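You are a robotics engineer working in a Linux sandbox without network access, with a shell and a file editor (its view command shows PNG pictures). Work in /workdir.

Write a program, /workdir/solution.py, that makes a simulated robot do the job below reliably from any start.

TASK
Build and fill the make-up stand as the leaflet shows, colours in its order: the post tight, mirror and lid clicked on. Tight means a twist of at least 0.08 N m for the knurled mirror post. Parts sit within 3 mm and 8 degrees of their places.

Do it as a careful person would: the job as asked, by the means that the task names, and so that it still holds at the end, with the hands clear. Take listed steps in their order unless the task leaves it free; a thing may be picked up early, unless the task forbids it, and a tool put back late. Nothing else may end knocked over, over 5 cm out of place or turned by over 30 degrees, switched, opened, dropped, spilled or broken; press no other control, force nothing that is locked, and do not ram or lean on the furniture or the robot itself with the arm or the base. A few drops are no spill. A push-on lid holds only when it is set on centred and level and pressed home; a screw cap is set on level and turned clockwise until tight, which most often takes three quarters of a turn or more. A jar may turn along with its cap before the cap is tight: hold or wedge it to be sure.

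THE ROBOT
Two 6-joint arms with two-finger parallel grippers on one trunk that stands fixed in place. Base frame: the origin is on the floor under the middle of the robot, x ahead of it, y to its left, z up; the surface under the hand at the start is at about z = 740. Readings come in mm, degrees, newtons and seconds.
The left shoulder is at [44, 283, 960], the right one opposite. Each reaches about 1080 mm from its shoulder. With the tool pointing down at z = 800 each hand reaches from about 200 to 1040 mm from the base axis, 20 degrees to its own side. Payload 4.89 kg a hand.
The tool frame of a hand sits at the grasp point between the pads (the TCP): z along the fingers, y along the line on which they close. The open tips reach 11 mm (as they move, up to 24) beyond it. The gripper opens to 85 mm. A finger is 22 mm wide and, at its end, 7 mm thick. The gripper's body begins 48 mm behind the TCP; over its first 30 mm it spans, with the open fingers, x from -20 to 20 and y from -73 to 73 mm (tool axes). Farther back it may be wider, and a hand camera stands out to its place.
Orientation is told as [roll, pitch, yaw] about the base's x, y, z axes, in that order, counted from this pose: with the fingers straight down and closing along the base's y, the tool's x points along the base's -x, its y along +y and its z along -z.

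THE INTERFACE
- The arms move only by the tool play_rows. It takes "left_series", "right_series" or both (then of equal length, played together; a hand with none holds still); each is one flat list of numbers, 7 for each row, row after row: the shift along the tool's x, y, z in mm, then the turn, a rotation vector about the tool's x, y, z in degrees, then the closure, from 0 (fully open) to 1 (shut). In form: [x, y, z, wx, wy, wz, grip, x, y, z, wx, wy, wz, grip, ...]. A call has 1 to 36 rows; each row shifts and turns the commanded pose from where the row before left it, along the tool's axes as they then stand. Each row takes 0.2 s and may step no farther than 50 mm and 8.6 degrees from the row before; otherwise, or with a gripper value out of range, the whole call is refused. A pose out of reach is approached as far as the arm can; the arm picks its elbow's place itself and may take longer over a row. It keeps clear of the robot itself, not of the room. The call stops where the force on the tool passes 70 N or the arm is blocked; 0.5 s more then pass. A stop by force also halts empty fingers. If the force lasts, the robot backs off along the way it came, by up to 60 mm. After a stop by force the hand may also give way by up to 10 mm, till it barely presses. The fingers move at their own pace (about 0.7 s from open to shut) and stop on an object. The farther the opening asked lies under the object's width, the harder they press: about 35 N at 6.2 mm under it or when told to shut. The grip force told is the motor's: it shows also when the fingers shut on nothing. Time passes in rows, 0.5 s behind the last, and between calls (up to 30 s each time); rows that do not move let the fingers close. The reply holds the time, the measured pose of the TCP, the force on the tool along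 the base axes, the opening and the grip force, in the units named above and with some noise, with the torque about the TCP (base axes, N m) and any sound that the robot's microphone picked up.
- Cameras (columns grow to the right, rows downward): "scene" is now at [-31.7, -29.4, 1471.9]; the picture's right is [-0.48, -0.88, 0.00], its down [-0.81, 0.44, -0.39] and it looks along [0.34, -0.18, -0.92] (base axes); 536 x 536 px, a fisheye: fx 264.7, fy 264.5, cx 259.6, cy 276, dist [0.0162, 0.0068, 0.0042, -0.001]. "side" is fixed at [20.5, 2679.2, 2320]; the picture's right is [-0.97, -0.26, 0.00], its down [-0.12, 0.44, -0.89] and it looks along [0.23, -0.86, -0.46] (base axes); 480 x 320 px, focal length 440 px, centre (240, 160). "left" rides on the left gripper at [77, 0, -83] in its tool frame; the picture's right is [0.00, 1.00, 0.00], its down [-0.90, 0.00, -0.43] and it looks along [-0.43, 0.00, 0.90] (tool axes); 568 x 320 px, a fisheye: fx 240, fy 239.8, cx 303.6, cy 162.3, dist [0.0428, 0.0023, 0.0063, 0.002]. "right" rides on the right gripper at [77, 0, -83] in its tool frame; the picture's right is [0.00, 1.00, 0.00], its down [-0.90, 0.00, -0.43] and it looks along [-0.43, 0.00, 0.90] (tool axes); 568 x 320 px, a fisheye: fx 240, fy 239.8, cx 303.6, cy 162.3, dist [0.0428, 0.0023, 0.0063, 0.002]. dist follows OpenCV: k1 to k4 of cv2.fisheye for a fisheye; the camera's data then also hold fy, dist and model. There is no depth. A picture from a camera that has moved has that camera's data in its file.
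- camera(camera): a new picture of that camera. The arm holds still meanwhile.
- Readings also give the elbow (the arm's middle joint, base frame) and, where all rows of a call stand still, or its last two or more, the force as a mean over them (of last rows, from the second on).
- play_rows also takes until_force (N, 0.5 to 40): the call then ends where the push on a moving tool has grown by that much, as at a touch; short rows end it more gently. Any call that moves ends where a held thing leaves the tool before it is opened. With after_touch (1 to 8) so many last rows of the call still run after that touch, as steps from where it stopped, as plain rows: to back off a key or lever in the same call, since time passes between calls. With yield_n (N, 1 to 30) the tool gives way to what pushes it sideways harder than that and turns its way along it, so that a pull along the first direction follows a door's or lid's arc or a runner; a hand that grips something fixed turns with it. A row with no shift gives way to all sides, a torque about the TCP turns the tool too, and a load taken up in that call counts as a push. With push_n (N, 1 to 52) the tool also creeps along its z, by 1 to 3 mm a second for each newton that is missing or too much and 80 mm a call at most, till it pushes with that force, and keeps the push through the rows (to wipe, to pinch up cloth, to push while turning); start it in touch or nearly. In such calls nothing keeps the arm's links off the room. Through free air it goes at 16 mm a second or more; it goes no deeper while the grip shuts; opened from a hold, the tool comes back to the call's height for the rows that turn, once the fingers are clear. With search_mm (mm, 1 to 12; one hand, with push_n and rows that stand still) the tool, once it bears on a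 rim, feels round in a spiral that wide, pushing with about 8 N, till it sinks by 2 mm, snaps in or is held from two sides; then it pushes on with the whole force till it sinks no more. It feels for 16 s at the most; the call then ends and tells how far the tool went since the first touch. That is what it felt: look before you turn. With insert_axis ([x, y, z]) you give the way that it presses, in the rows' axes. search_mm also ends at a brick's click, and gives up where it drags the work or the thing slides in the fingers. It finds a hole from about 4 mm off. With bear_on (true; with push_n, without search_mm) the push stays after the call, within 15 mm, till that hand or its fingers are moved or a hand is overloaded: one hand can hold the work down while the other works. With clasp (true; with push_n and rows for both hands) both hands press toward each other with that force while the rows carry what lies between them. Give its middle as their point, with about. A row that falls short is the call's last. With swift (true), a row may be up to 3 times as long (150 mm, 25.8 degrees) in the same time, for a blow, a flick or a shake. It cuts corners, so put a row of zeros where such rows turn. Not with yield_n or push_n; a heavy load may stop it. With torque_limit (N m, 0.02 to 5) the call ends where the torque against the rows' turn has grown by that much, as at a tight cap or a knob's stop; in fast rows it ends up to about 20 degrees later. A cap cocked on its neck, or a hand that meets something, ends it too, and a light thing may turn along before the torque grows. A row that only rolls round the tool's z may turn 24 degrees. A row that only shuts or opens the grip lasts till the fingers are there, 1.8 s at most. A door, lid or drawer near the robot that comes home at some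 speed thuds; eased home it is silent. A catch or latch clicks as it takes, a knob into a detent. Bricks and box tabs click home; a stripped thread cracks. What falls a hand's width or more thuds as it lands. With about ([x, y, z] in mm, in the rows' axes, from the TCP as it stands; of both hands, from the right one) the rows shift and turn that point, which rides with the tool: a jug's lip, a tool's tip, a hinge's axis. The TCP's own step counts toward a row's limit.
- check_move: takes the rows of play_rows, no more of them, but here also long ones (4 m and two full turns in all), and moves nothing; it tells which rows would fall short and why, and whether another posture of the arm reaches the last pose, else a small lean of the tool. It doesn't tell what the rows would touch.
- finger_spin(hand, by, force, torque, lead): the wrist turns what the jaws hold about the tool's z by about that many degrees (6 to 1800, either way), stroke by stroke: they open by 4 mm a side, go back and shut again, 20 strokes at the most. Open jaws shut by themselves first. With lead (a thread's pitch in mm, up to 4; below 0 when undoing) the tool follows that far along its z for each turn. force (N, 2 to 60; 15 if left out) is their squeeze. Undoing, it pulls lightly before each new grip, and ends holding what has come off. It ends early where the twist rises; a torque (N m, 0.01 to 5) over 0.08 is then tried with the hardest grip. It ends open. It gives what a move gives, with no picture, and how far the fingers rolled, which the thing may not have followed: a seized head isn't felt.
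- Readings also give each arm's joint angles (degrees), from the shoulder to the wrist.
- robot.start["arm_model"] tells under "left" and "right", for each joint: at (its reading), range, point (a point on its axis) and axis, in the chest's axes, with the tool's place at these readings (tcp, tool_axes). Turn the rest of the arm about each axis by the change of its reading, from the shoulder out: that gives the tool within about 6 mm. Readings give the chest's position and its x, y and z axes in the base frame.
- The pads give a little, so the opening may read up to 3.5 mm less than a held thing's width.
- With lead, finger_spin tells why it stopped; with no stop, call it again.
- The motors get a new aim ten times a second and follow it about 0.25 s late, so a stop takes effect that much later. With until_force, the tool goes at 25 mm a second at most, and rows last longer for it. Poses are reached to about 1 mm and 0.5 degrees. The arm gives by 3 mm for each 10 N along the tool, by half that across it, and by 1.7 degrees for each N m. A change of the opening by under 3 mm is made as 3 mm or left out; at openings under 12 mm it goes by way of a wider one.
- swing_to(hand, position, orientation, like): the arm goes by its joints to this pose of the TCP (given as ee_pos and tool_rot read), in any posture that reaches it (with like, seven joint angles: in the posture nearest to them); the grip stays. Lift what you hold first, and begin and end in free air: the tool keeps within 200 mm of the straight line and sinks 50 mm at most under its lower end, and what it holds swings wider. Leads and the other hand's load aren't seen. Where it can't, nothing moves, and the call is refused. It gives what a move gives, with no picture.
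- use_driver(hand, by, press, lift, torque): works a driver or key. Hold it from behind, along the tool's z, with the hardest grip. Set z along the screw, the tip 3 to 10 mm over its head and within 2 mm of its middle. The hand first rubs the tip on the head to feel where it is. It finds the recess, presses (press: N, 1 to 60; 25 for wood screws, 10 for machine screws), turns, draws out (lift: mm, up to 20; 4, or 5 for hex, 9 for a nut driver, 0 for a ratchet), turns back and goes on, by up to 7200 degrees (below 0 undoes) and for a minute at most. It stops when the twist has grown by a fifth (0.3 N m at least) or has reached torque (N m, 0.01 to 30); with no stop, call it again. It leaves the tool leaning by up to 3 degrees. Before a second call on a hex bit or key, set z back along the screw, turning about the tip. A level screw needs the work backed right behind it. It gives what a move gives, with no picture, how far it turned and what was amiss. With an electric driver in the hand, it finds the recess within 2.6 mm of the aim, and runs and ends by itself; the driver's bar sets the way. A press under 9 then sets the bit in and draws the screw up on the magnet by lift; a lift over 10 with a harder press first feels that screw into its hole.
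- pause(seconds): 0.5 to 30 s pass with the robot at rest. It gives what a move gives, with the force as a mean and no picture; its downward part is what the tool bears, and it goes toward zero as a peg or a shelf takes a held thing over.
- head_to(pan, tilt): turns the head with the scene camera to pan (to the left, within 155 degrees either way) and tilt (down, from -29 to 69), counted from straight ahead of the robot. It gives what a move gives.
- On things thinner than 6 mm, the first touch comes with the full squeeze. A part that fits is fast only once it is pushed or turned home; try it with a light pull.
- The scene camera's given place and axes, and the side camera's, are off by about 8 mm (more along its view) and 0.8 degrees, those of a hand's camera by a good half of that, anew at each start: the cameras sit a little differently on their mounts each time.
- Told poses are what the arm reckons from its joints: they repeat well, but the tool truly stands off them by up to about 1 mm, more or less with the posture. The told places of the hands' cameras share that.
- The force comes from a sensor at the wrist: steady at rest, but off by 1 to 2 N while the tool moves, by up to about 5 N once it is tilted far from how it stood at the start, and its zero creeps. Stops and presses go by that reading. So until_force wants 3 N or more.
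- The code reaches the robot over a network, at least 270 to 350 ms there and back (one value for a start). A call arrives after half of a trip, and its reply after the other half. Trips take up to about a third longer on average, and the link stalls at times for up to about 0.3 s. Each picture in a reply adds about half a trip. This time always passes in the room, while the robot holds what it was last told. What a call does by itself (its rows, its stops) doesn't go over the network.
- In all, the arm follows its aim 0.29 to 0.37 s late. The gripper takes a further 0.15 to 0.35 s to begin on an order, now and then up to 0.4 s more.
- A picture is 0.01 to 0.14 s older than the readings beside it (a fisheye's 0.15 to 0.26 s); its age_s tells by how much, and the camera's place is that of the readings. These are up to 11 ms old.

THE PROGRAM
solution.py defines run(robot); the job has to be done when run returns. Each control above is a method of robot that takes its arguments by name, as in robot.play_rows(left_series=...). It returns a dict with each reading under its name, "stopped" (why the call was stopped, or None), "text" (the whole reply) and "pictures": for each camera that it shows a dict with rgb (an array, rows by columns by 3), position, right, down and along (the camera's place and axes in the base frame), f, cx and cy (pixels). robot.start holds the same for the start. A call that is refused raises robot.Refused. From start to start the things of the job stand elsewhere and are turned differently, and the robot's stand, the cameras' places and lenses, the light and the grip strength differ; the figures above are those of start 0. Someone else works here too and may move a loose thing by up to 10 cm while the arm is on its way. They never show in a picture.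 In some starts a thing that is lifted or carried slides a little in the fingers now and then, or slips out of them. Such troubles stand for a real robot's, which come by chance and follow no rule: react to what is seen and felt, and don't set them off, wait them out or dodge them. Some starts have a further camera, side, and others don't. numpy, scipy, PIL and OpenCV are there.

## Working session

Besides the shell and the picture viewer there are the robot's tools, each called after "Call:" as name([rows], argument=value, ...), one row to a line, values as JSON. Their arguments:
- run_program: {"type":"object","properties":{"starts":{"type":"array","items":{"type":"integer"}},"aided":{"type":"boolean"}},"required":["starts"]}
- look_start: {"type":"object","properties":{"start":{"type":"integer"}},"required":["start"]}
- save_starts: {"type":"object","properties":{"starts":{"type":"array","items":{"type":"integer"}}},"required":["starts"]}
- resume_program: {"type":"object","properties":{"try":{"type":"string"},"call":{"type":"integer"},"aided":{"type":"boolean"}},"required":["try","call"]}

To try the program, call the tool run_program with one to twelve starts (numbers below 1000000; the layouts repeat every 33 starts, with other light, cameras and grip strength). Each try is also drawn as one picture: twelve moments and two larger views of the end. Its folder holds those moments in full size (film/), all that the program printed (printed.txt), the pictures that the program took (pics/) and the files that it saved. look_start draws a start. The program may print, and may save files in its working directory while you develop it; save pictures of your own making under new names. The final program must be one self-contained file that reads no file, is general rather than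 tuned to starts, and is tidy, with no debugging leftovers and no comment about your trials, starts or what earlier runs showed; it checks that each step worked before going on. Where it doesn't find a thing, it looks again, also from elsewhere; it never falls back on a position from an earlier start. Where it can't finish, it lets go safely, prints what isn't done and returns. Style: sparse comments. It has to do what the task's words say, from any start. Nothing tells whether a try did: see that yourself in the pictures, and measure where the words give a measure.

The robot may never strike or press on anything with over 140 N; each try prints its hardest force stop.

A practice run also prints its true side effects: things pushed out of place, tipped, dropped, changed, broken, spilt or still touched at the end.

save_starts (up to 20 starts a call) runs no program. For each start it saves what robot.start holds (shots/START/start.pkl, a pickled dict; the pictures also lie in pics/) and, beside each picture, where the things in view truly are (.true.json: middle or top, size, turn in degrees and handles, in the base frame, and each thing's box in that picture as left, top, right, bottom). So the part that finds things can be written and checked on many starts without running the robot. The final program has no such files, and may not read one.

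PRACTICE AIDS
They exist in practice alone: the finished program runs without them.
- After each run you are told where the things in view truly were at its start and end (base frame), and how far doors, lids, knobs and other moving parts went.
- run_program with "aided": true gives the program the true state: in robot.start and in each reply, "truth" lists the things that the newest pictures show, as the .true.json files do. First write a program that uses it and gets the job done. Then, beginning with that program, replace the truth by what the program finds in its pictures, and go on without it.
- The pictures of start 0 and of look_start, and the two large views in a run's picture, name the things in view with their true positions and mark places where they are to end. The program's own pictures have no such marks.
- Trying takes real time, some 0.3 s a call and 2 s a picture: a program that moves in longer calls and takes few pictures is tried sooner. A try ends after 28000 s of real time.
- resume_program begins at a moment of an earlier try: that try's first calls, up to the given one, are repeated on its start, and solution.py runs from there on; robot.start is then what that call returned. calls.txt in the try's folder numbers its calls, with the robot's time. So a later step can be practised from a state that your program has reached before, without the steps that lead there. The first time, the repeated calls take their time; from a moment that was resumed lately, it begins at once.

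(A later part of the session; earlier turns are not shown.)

```bash
cd /workdir; ls; wc -l src/*; cat build.sh
```

```text
__pycache__
allfake.sh
ba.py
build.sh
cal20.npy
cal20r.npy
cam.py
dev.py
dims.py
fake.py
kin.py
lay.py
lg.sh
lib0.py
lib1.py
meas.py
mont.py
pics
runs
shots
solution.py
src
start0
t1.py
texcal.pkl
texcal.py
truths.py
  307 src/a_geom.py
  176 src/b_view.py
  245 src/c_find.py
  224 src/d_arm.py
  208 src/e_plan.py
  260 src/f_job.py
  215 src/g_job.py
 1635 total
#!/bin/bash
# build.sh [final] [extra files]: concatenates src into solution.py
cd /workdir
if [ "$1" = final ]; then cat src/[a-x]_*.py | grep -v '#D$' > solution.py
else cat src/[a-x]_*.py "$@" > solution.py; fi
python -m py_compile solution.py && wc -l solution.py
```

```bash
cd /workdir; cat src/a_geom.py src/b_view.py
```

```text
"""Builds and fills the bamboo make-up stand. Lengths are in mm, angles in degrees, poses are 4x4 matrices."""
import collections
import contextlib
import functools
import itertools

import cv2
import numpy as np
from scipy.spatial import cKDTree
from scipy.spatial.transform import Rotation

TABLE = 740.0
X, Y, Z = np.eye(3)
DOWN = np.diag([-1.0, 1.0, -1.0])
SIDES = {"left": 1, "right": -1}
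RANDOM = np.random.default_rng(0)


np.set_printoptions(precision=2, suppress=True, linewidth=200, legacy="1.25")  #D
def log(*words):  #D
    with open("log.txt", "a") as f: print(*words, file=f)  #D
  #D
  #D
KEPT = []  #D
def keep(view, arm):  #D
    import pickle  #D
    KEPT.append(dict(side=arm.side, jpg=cv2.imencode(".jpg", view.raw, [1, 97])[1], told=view.told, mount=view.mount.copy(), tool=view.hand.at, width=arm.width, things={n: t.at for n, t in arm.world.things.items()}, lens=(view.focal, view.middle, view.dist)))  #D
    with open("looks.pkl", "ab") as f: pickle.dump(KEPT.pop(), f)  #D
    KEPT.append(0); log("  look", len(KEPT) - 1, arm.side, arm.reading["time_s"], view.hand.at[:3, 3])  #D
class Trouble(Exception):
    """A step did not work out; the job looks again and retries."""


class NoWay(Trouble):
    """A pose can't be reached."""


class Lost(Trouble):
    def __init__(self, thing, how):
        super().__init__(f"the {thing.name} {how}")
        self.thing = thing


# ---------------------------------------------------------------- geometry

def rot(vector):
    return Rotation.from_rotvec(np.radians(vector)).as_matrix()


def turn_of(matrix):
    return np.degrees(Rotation.from_matrix(matrix).as_rotvec())


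def pose(position=(0, 0, 0), axes=np.eye(3)):
    result = np.zeros(np.broadcast_shapes(np.shape(position)[:-1], np.shape(axes)[:-2]) + (4, 4))
    result[..., :3, :3], result[..., :3, 3], result[..., 3, 3] = axes, position, 1
    return result


def apply(frame, points):
    return np.asarray(points, float) @ np.swapaxes(frame[..., :3, :3], -1, -2) + (
        frame[..., None, :3, 3] if frame.ndim > 2 else frame[:3, 3])


def shifted(frame, by):
    return pose(frame[..., :3, 3] + by, frame[..., :3, :3])


def standing(x, y, yaw=0.0, z=TABLE):
    return pose((x, y, z), rot(yaw * Z))


def yaw_of(frame):
    return np.degrees(np.arctan2(frame[1, 0], frame[0, 0]))


def angle(a, b):
    return np.degrees(np.arccos(np.clip(np.sum(a * b, -1), -1, 1)))


def norm(vectors):
    return np.sqrt(np.einsum("...i,...i", vectors, vectors))


def unit(vectors):
    return vectors / (norm(vectors)[..., None] + 1e-12)


def between(a, b, step, turn_step):
    """Poses that lead evenly from a (left out) to b."""
    shift, turn = b[:3, 3] - a[:3, 3], turn_of(a[:3, :3].T @ b[:3, :3])
    count = int(max(1, np.ceil(norm(shift) / step), np.ceil(norm(turn) / turn_step)))
    share = np.arange(1, count + 1)[:, None] / count
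    return pose(a[:3, 3] + share * shift, a[:3, :3] @ rot(share * turn))


inv = np.linalg.inv


# ---------------------------------------------------------------- shapes

# Colours as seen from above, relative to the table top.
PALETTE = {
    "table": (0.9, 0.9, 0.9), "white": (1.0, 0.98, 0.96), "black": (0.12, 0.12, 0.12), "hand": (0.12, 0.12, 0.12),
    "bamboo": (0.87, 0.66, 0.35), "walnut": (0.55, 0.36, 0.19), "ebony": (0.24, 0.11, 0.04), "brass": (0.6, 0.44, 0.12),
    "teal": (0.3, 0.52, 0.47), "red": (0.68, 0.1, 0.11), "orange": (0.9, 0.41, 0.09), "pink": (0.9, 0.5, 0.63),
    "purple": (0.36, 0.17, 0.52), "cut": (0, 0, 1)}
COLOURS = list(PALETTE)
TINTS = np.array(list(PALETTE.values()))


def box(colour, x, y, z, round_axis=None, soft=False):
    """Each span is a pair of limits, or a half width about zero. Soft edges don't show in pictures."""
    spans = np.array([(-s, s) if np.isscalar(s) else s for s in (x, y, z)], float)
    radial = np.zeros(3) if round_axis is None else 1 - np.eye(3)[round_axis]
    return COLOURS.index(colour), spans.mean(1), np.abs(np.diff(spans)[:, 0]) / 2, radial, soft


def rod(colour, radius, z, x=0.0, y=0.0):
    return box(colour, (x - radius, x + radius), (y - radius, y + radius), z, 2)


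class Shape:
    """Boxes and cylinders, less those of the colour "cut"."""

    def __init__(self, *solids):
        self.colour, self.mid, self.half, self.radial, self.soft = map(np.array, zip(*solids))
        self.cut = self.colour == COLOURS.index("cut")
        self.round = self.radial.any(1)
        self.radius = (self.half * self.radial).max(1)
        self.low, self.high = (self.mid - self.half)[~self.cut].min(0), (self.mid + self.half)[~self.cut].max(0)
        self.centre, self.size = (self.low + self.high) / 2, norm(self.high - self.low) / 2

    def gaps(self, points):
        local = points[..., None, :] - self.mid
        over = np.abs(local) - self.half
        ring = (norm(local * self.radial) - self.radius)[..., None]
        over = np.where(self.radial > 0, ring, over)
        outside = np.sqrt((np.maximum(over, 0) ** 2 * (1 - self.radial / 2)).sum(-1))
        return outside + np.minimum(over.max(-1), 0)

    def distance(self, points):
        gaps = self.gaps(points)
        return np.maximum(gaps[..., ~self.cut].min(-1), -gaps[..., self.cut].min(-1, initial=1e9))

    def colour_at(self, points):
        return self.colour[~self.cut][self.gaps(points)[..., ~self.cut].argmin(-1)]

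    def cast(self, eye, rays):
        """Depth, surface normal and colour where each ray first meets the shape."""
        origin, slope = eye - self.mid, 1 / np.where(np.abs(rays) < 1e-9, 1e-9, rays).T[:, None]
        middle, spread = -origin.T[..., None] * slope, self.half.T[..., None] * np.abs(slope)
        if self.round.any():
            a, b = self.radial @ rays.T ** 2 + 1e-12, origin * self.radial @ rays.T
            square = b * b - a * ((origin ** 2 * self.radial).sum(1) - self.radius ** 2)[:, None]
            middle = np.where(self.radial.T[..., None], -b / a, middle)
            spread = np.where(self.radial.T[..., None], np.sign(square) * np.sqrt(np.abs(square)) / a, spread)
        enter, leave = middle - spread, middle + spread
        near, far = enter.max(0), leave.min(0)
        depth = np.where(self.cut[:, None], far, near)
        solid = (near < far) & (depth > 0)
        if self.cut.any():
            within = (near[:, None] < depth + 1e-4) & (far[:, None] > depth + 1e-4)
            solid &= within[~self.cut].any(0) & ~within[self.cut].any(0)
        depth = np.where(solid, depth, np.inf)
        ray, first = np.arange(len(rays)), depth.argmin(0)
        depth, cut = depth[first, ray], self.cut[first]
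        face = np.where(cut, leave[:, first, ray].argmin(0), enter[:, first, ray].argmax(0))
        axes = np.where(self.radial[first, face][:, None], self.radial[first], np.eye(3)[face])
        normal = unit((origin[first] + rays * np.minimum(depth, 1e4)[:, None]) * axes)
        return depth, np.where(cut[:, None], -normal, normal), self.colour[np.where(cut, 0, first)]

    def edges(self):
        """Points along the sharp edges, and the edges' directions."""
        points, tangents = [], []
        for mid, half, radial, radius in itertools.compress(zip(self.mid, self.half, self.radial, self.radius), ~self.soft):
            for i in range(3):
                along, u, v = np.roll(np.eye(3), -i, 0)
                if not radius:
                    line = np.arange(0.8 - half[i], half[i] - 0.5, 1.2)[:, None] * along
                    for a, b in itertools.product((-1, 1), repeat=2):
                        points.append(mid + half * (a * u + b * v) + line)
                        tangents.append(np.tile(along, (len(line), 1)))
                elif not radial[i]:
                    phase = np.linspace(0, 2 * np.pi, int(5 * radius), endpoint=False)[:, None]
                    for a in (-1, 1):
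                        points.append(mid + a * half * along + radius * (np.cos(phase) * u + np.sin(phase) * v))
                        tangents.append(np.cos(phase) * v - np.sin(phase) * u)
        points, tangents = np.vstack(points), np.vstack(tangents)
        keep = np.abs(self.distance(points)) < 0.05
        return points[keep], tangents[keep]

    def outline(self, eye):
        """The sharp edges and the cylinders' flanks as seen from a point."""
        points, tangents = [self.edges[0]], [self.edges[1]]
        for i in np.flatnonzero(self.round & ~self.cut):
            along, to_eye, radius = 1 - self.radial[i], (eye - self.mid[i]) * self.radial[i], self.radius[i]
            cosine = radius / max(norm(to_eye), 1e-6)
            if cosine < 0.8:
                line = np.arange(0.8 - self.half[i] @ along, self.half[i] @ along - 0.5, 1.2)[:, None] * along
                for sine in np.sqrt(1 - cosine ** 2) * np.array([-1, 1]):
                    points.append(self.mid[i] + line + radius * (
                        cosine * unit(to_eye) + sine * np.cross(along, unit(to_eye))))
                    tangents.append(np.tile(along, (len(line), 1)))
        return np.vstack(points), np.vstack(tangents)

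    def hulls(self):
        points = self.skin(self.size / 6)[0]
        gaps = self.gaps(points)
        return [(self.colour[i], points[gaps[:, i] < 0.1]) for i in np.flatnonzero(~self.cut) if gaps[:, i].min() < 0.1]

    @functools.cache
    def skin(self, step):
        """Points about a step apart on the outer faces, with their normals."""
        points, normals = [], []
        for i in np.flatnonzero(~self.cut):
            half, radial = self.half[i], self.radial[i]
            grid = np.stack(np.meshgrid(*[np.linspace(-1, 1, int(np.ceil(2 * h / step)) + 1) for h in half]), -1)
            grid = grid[np.abs(grid).max(-1) == 1]
            normal = np.trunc(grid)
            if self.round[i]:
                ring = unit(grid * radial) * np.abs(grid * radial).max(1, keepdims=True)
                grid, normal = grid * (1 - radial) + ring, normal * (1 - radial) + ring * (norm(ring) > 0.999)[:, None]
            points.append(self.mid[i] + grid * half)
            normals.append(unit(normal))
        points, normals = np.vstack(points), np.vstack(normals)
        keep = self.distance(points + 0.3 * normals) > 0.1
        keep &= self.distance(points) < 0.05
        return points[keep], normals[keep]


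PLATE, FRAME_Y, STUD_Y, RING_Y = 14.0, -30.0, 50.0, 40.0
COLUMNS, ROWS = (-54, -18, 18, 54), {"polish": FRAME_Y + 18, "lipstick": FRAME_Y - 18}
PLAN, PLAN_SCALE = Shape(box("bamboo", 63.5, (13, 81), (-0.2, 0))), 127 / 280
LEAFLET, CARTON = Shape(box("white", (-340, 90), (0, 330), (-20, 0))), Shape(box("pink", (0, 150), 700, (0, 200)))
SHAPES = {
    "base": Shape(
        box("bamboo", 140, 75, (0, 12.3)), box("bamboo", 138, 73, (12, PLATE), soft=True),
        box("bamboo", 77, (FRAME_Y - 41, FRAME_Y + 41), (PLATE, 29.7)), box("cut", 70, (FRAME_Y - 34, FRAME_Y + 34), (PLATE, 70)),
        box("cut", 73, (FRAME_Y - 2.5, FRAME_Y + 2.5), (PLATE, 70)),
        *[box("cut", (x - 2.5, x + 2.5), (FRAME_Y - 37, FRAME_Y + 37), (PLATE, 70)) for x in (-36, 0, 36)],
        *[rod("bamboo", 28.5, (PLATE, 20.3), x, RING_Y) for x in (-108, 108)],
        *[rod("cut", 24.7, (PLATE, 60), x, RING_Y) for x in (-108, 108)], rod("brass", 4, (PLATE, 24), 0, STUD_Y)),
    "rack": Shape(
        box("walnut", 85, 85, (0, 8)), rod("walnut", 5, (8, 19), 55, -30),
        *[box("walnut", (x - 29, x + 29), (y + s * 2.5, y + s * 5.5), (8, 14))
          for x, y in ((0, 65), (-40, 20), (-40, -25), (-40, -68)) for s in (-1, 1)]),
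    "long divider": Shape(box("ebony", 72.5, 2, (0, 30)), *[box("cut", (x - 2.5, x + 2.5), 3, (15, 31)) for x in (-36, 0, 36)]),
    "short divider": Shape(box("ebony", 36.5, 2, (0, 30)), box("cut", 2.5, 3, (-1, 15))),
    "post": Shape(rod("brass", 16, (0, 14)), rod("brass", 8, (14, 62)), rod("brass", 5, (62, 73))),
    "mirror": Shape(rod("brass", 9, (0, 19)), box("brass", 45, 5.2, (17, 107), 1)),
    "cup": Shape(rod("black", 24, (0, 85)), rod("cut", 22, (3, 120))),
    "pot": Shape(rod("teal", 24, (0, 55)), rod("cut", 22, (3, 90))),
    "lid": Shape(rod("bamboo", 21.5, (0, 5)), rod("bamboo", 24, (5, 10)), rod("bamboo", 9, (10, 25)))}
HUES = ("red", "orange", "pink", "purple")
for hue in HUES:
    SHAPES[hue + " polish"] = Shape(rod(hue, 14, (0, 33)), rod(hue, 11, (33, 38)), rod("white", 8, (38, 71.5)),
                                    rod(hue, 5.7, (71.5, 72)))
    SHAPES[hue + " lipstick"] = Shape(rod("brass", 10, (0, 22)), rod(hue, 10.5, (22, 72)))


def tip_reach(width):
    """How far the finger tips stand beyond the TCP."""
    return np.sqrt(57 ** 2 - (width / 2 - 5.9) ** 2) - 32.7


@functools.cache
def hand_shape(width):
    tip, pad = tip_reach(width), width / 2
    solids = [box("hand", 20, 36, (-78, -48)), rod("hand", 40, (-140, -78)), box("hand", (40, 98), 22, (-112, -88))]
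    for s in (-1, 1):
        solids += [box("hand", 11, (s * pad, s * (pad + 7)), (tip - 42, tip)),
                   box("hand", 9, (s * (pad + 7), s * (pad + 12)), (tip - 42, tip - 9)),
                   box("hand", 14, (s * (pad + 1), s * (pad + 32)), (tip - 58, tip - 40))]
        for share in (0.25, 0.6):
            inner, outer, z = pad + share * (8 - pad), pad + 38 + share * (32 - pad), tip - 52 - share * (tip + 32)
            solids.append(box("hand", 19, (s * inner, s * outer), (z - 10, z + 10)))
    return Shape(*solids)


class Thing:
    def __init__(self, name, shape, at=None):
        self.name, self.shape, self.at = name, shape, at

    @property
    def centre(self):
        return apply(self.at, self.shape.centre)

    def distance(self, points):
        return self.shape.distance(apply(inv(self.at), points))


def cast(things, eye, rays):
    """Depth, normal, colour and thing number of what each ray meets; the table is number -1."""
    depth = np.where(rays[:, 2] < -1e-3, (TABLE - eye[2]) / np.minimum(rays[:, 2], -1e-3), 1e4)
    normal, colour, owner = np.tile(Z, (len(rays), 1)), np.zeros(len(rays), int), np.full(len(rays), -1)
    for i, thing in enumerate(things):
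        to_centre, axes = thing.centre - eye, thing.at[:3, :3]
        near = np.flatnonzero(to_centre @ to_centre - np.maximum(rays @ to_centre, 0) ** 2 < thing.shape.size ** 2)
        if len(near):
            hit, facing, tint = thing.shape.cast((eye - thing.at[:3, 3]) @ axes, rays[near] @ axes)
            first = hit < depth[near]
            near = near[first]
            depth[near], normal[near], colour[near], owner[near] = hit[first], facing[first] @ axes.T, tint[first], i
    return depth, normal, colour, owner


# ---------------------------------------------------------------- pictures

class View:
    """One picture of a hand camera. The mount is that camera's correction, shared by all its views."""

    def __init__(self, picture, mount, tool, width):
        left, _, right = np.linalg.svd(np.array([picture[k] for k in ("right", "down", "along")], float).T)
        self.told, self.mount = pose(picture["position"], left @ right), mount
        self.focal = np.array([picture["f"], picture.get("fy", picture["f"])])
        self.middle, self.dist = np.array([picture["cx"], picture["cy"]]), picture["dist"]
        self.hand = Thing("hand", hand_shape(round(width)), tool)
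        self.raw = np.asarray(picture["rgb"])
        self.limit = np.array(self.raw.shape[1::-1]) - 1

    @property
    def camera(self):
        return self.told @ self.mount

    @property
    def eye(self):
        return self.camera[:3, 3]

    def bend(self, theta):
        square, k = theta * theta, self.dist
        return 1 + square * (k[0] + square * (k[1] + square * (k[2] + square * k[3])))

    def project(self, points, camera=None):
        camera = self.camera if camera is None else camera
        local = (points - camera[:3, 3]) @ camera[:3, :3]
        across = np.hypot(local[..., 0], local[..., 1]) + 1e-9
        theta = np.minimum(np.arctan2(across, local[..., 2]), 1.6)
        return self.middle + self.focal * local[..., :2] * (theta * self.bend(theta) / across)[..., None]

    def rays(self, pixels):
        flat = (pixels - self.middle) / self.focal
        theta = bent = norm(flat)
        for _ in range(5):
            theta = bent / self.bend(theta)
        return np.concatenate([unit(flat) * np.sin(theta)[..., None], np.cos(theta)[..., None]], -1) @ self.camera[:3, :3].T

    def inside(self, pixels, margin=3):
        return ((pixels > margin) & (pixels < self.limit - margin)).all(-1) & (
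            norm((pixels - self.middle) / self.focal) < 1.15)

    def grid(self, step):
        return np.stack(np.meshgrid(*[np.arange(0.0, n + 1, step) for n in self.limit]), -1)

    def image(self):
        """The picture divided by the table's colour."""
        pixels = self.grid(4).reshape(-1, 2)
        rays = self.rays(pixels)
        spots = self.eye + rays * ((TABLE - self.eye[2]) / np.minimum(rays[:, 2], -1e-3))[:, None]
        values = self.raw[::4, ::4].reshape(-1, 3).astype(np.float32)
        plain = (np.ptp(values, axis=1) < 0.22 * values.max(1)) & (values.min(1) > 60) & self.inside(pixels)
        on_table = plain & (np.abs(spots[:, 0] - 820) < 240) & (np.abs(spots[:, 1]) < 600)
        white = np.median(values[on_table if on_table.sum() > 100 else plain], 0) if plain.any() else 170
        return (self.raw / white).astype(np.float32)

    def likeness(self):
        """For each colour and pixel, from 0 to 255: how well it suits, next to the colour that suits best."""
        def traits(rgb):
            logs = np.log(rgb + 0.05)
            return -np.diff(logs), np.log(rgb.max(-1) + 0.15)
        (chroma, light), (chromas, lights) = traits(self.image), traits(TINTS.astype(np.float32))
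        depth = norm(chromas)
        heading = np.arctan2(chromas[:, 1], chromas[:, 0])
        along = (chroma @ [np.cos(heading), np.sin(heading)] - depth) / (0.07 + 0.22 * depth)
        across = chroma @ [-np.sin(heading), np.cos(heading)] / (0.06 + 0.05 * depth)
        misfit = along ** 2 + across ** 2 + ((light[..., None] - lights) / 0.3) ** 2
        misfit = np.moveaxis(misfit, -1, 0).copy()
        return (255 * np.exp((np.minimum(misfit.min(0), 12) - misfit) / 4)).astype(np.uint8)

    def hidden(self):
        grid = self.grid(3)
        owner = cast([self.hand], self.eye, self.rays(grid.reshape(-1, 2)))[3].reshape(grid.shape[:2])
        mask = ((owner == 0) | ~self.inside(grid)).astype(np.uint8)
        return cv2.dilate(cv2.resize(mask, self.raw.shape[1::-1]), np.ones((3, 3))) > 0

    def sample(self, pixels):
        grid = pixels.astype(np.float32).reshape(len(pixels), -1, 2)
        values = cv2.remap(self.image, grid, None, cv2.INTER_CUBIC, borderMode=cv2.BORDER_REPLICATE)
        return values.reshape(pixels.shape[:-1] + (3,))


CONTRAST = np.array([[0.25, 0.25, 0.2], [1.2, -1.2, 0], [0, 1, -1]]).T


def match_edges(view, thing, scene, reach):
    """Finds the thing's edges in a picture, up to reach pixels from where they are expected.

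    Gives the points on the thing, the edges' normals in the picture, where they were found, and how clearly."""
    eye, scene = view.eye, scene + [view.hand]
    points, tangents = thing.shape.outline(apply(inv(thing.at), eye))
    stride = max(1, int(norm(thing.centre - eye) * len(points) ** 0.5 / 2500))
    points, tangents = apply(thing.at, points[::stride]), tangents[::stride] @ thing.at[:3, :3].T
    pixels = view.project(points)
    along = view.project(points + tangents) - pixels
    keep = view.inside(pixels) & (norm(along) * norm(points - eye) > 0.3 * view.focal[0])
    keep[keep] = cast(scene, eye, unit(points[keep] - eye))[0] > norm(points[keep] - eye) - 1.5
    points, pixels, along = points[keep], pixels[keep], unit(along[keep])
    across = along[:, ::-1] * [1, -1]
    sides = view.rays(pixels + np.array([-0.8, 0.8, -2.5, 2.5])[:, None, None] * across)
    depth, normal, colour, owner = (a.reshape(4, len(points), *a.shape[1:]) for a in cast(scene, eye, sides.reshape(-1, 3)))
    behind = depth[:2] > depth[1::-1] + 6
    shade = (0.72 + 0.28 * normal[:2, :, 2]) * np.where(behind & (colour[0] == colour[1]), 0.8, 1)
    expected = np.diff(TINTS[colour[:2]] * shade[..., None], axis=0)[0] @ CONTRAST
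    nook = (colour[0] == colour[1]) & ~behind.any(0) & (depth[:2].mean(0) < norm(points - eye))
    keep = (norm(expected) > 0.035) & (owner != len(scene) - 1).all(0) & ~nook
    points, pixels, along, across, expected = (a[keep] for a in (points, pixels, along, across, expected))
    if not len(points):
        return points, across, pixels, np.zeros(0)
    steps = np.arange(-reach - 1.5, reach + 1.6, 0.5)
    lines = pixels[:, None] + steps[:, None] * across[:, None]
    profile = sum(view.sample(lines + k * along[:, None]) for k in (-1, 0, 1)) @ CONTRAST / 3
    slope = ((profile[:, 4:] - profile[:, :-4]) * unit(expected)[:, None]).sum(-1)
    before, middle, after, steps = slope[:, :-2], slope[:, 1:-1], slope[:, 2:], steps[3:-3]
    clarity = np.clip(middle / (0.02 + 0.35 * norm(expected))[:, None], 0, 1.5) * (middle >= np.maximum(before, after))
    best = np.arange(len(points)), (clarity * np.exp(-(steps / reach) ** 2)).argmax(1)
    offset = steps[best[1]] + 0.25 * (after - before)[best] / np.maximum((2 * middle - before - after)[best], 1e-3)
    return points, across, pixels + np.clip(offset, -reach, reach)[:, None] * across, np.minimum(clarity[best], 1)


def twist(frame, change):
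    """The motion that shifts and turns by the six numbers of change along the frame's axes."""
    return frame @ pose(change[:3], rot(change[3:])) @ inv(frame)


FLAT = (30, 30, 0.001, 0.001, 0.001, 20)
FREE = (10, 10, 10, 15, 15, 15)


def fit(views, scene, groups, reaches=(5, 3, 2), mounts=()):
    """Moves each group (things, frame, slack along the frame's six axes), and the mounts, onto the pictures' edges."""
    slack = np.concatenate([group[2] for group in groups] + [(8, 8, 12, 1, 1, 1)] * len(mounts))
    total = np.zeros(len(slack))
    for reach in reaches:
        slopes, misses, weights = [], [], []
        for view, (i, (things, frame, _)) in itertools.product(views, enumerate(groups)):
            for thing in things:
                points, across, found, clarity = match_edges(view, thing, scene, reach)
                pixels = view.project(points)
                rate = ((view.project(points[:, None] + 0.1 * np.eye(3)) - pixels[:, None]) * across[:, None]).sum(-1) / 0.1
                slope = np.zeros((len(points), len(slack)))
                for j, axes, sign in [(i, frame, 1)] + [
                        (len(groups) + k, view.camera, -1) for k, mount in enumerate(mounts) if mount is view.mount]:
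                    lever = np.radians(np.cross(points - axes[:3, 3], rate))
                    slope[:, 6 * j:6 * j + 6] = sign * np.hstack([rate @ axes[:3, :3], lever @ axes[:3, :3]])
                slopes.append(slope)
                misses.append(((found - pixels) * across).sum(-1))
                weights.append(clarity ** 2)
        slope, miss, weight = np.vstack(slopes), np.concatenate(misses), np.concatenate(weights)
        change = np.zeros(len(slack))
        for scale in reach * np.array([1, 0.6, 0.4, 0.3, 0.25, 0.25]):
            heavy = slope.T * (0.3 * weight / (1 + ((miss - slope @ change) / scale) ** 2) ** 2)
            change = np.linalg.solve(heavy @ slope + np.diag(slack ** -2.0), heavy @ miss - total / slack ** 2)
        total += change
        for (things, frame, _), part in zip(groups, change.reshape(-1, 6)):
            for thing in things:
                thing.at = twist(frame, part) @ thing.at
        for mount, part in zip(mounts, change.reshape(-1, 6)[len(groups):]):
            mount[:] = mount @ twist(np.eye(4), part)


def support(views, scene, things):
    """The share of the things' edges that the pictures show where they are expected."""
    seen = []
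    for view, thing in itertools.product(views, things):
        points, _, found, clarity = match_edges(view, thing, scene, 2)
        seen.append(clarity * np.exp(-(norm(found - view.project(points)) / 1.3) ** 2))
    seen = np.concatenate(seen)
    return seen.sum() / (len(seen) + 5)
```

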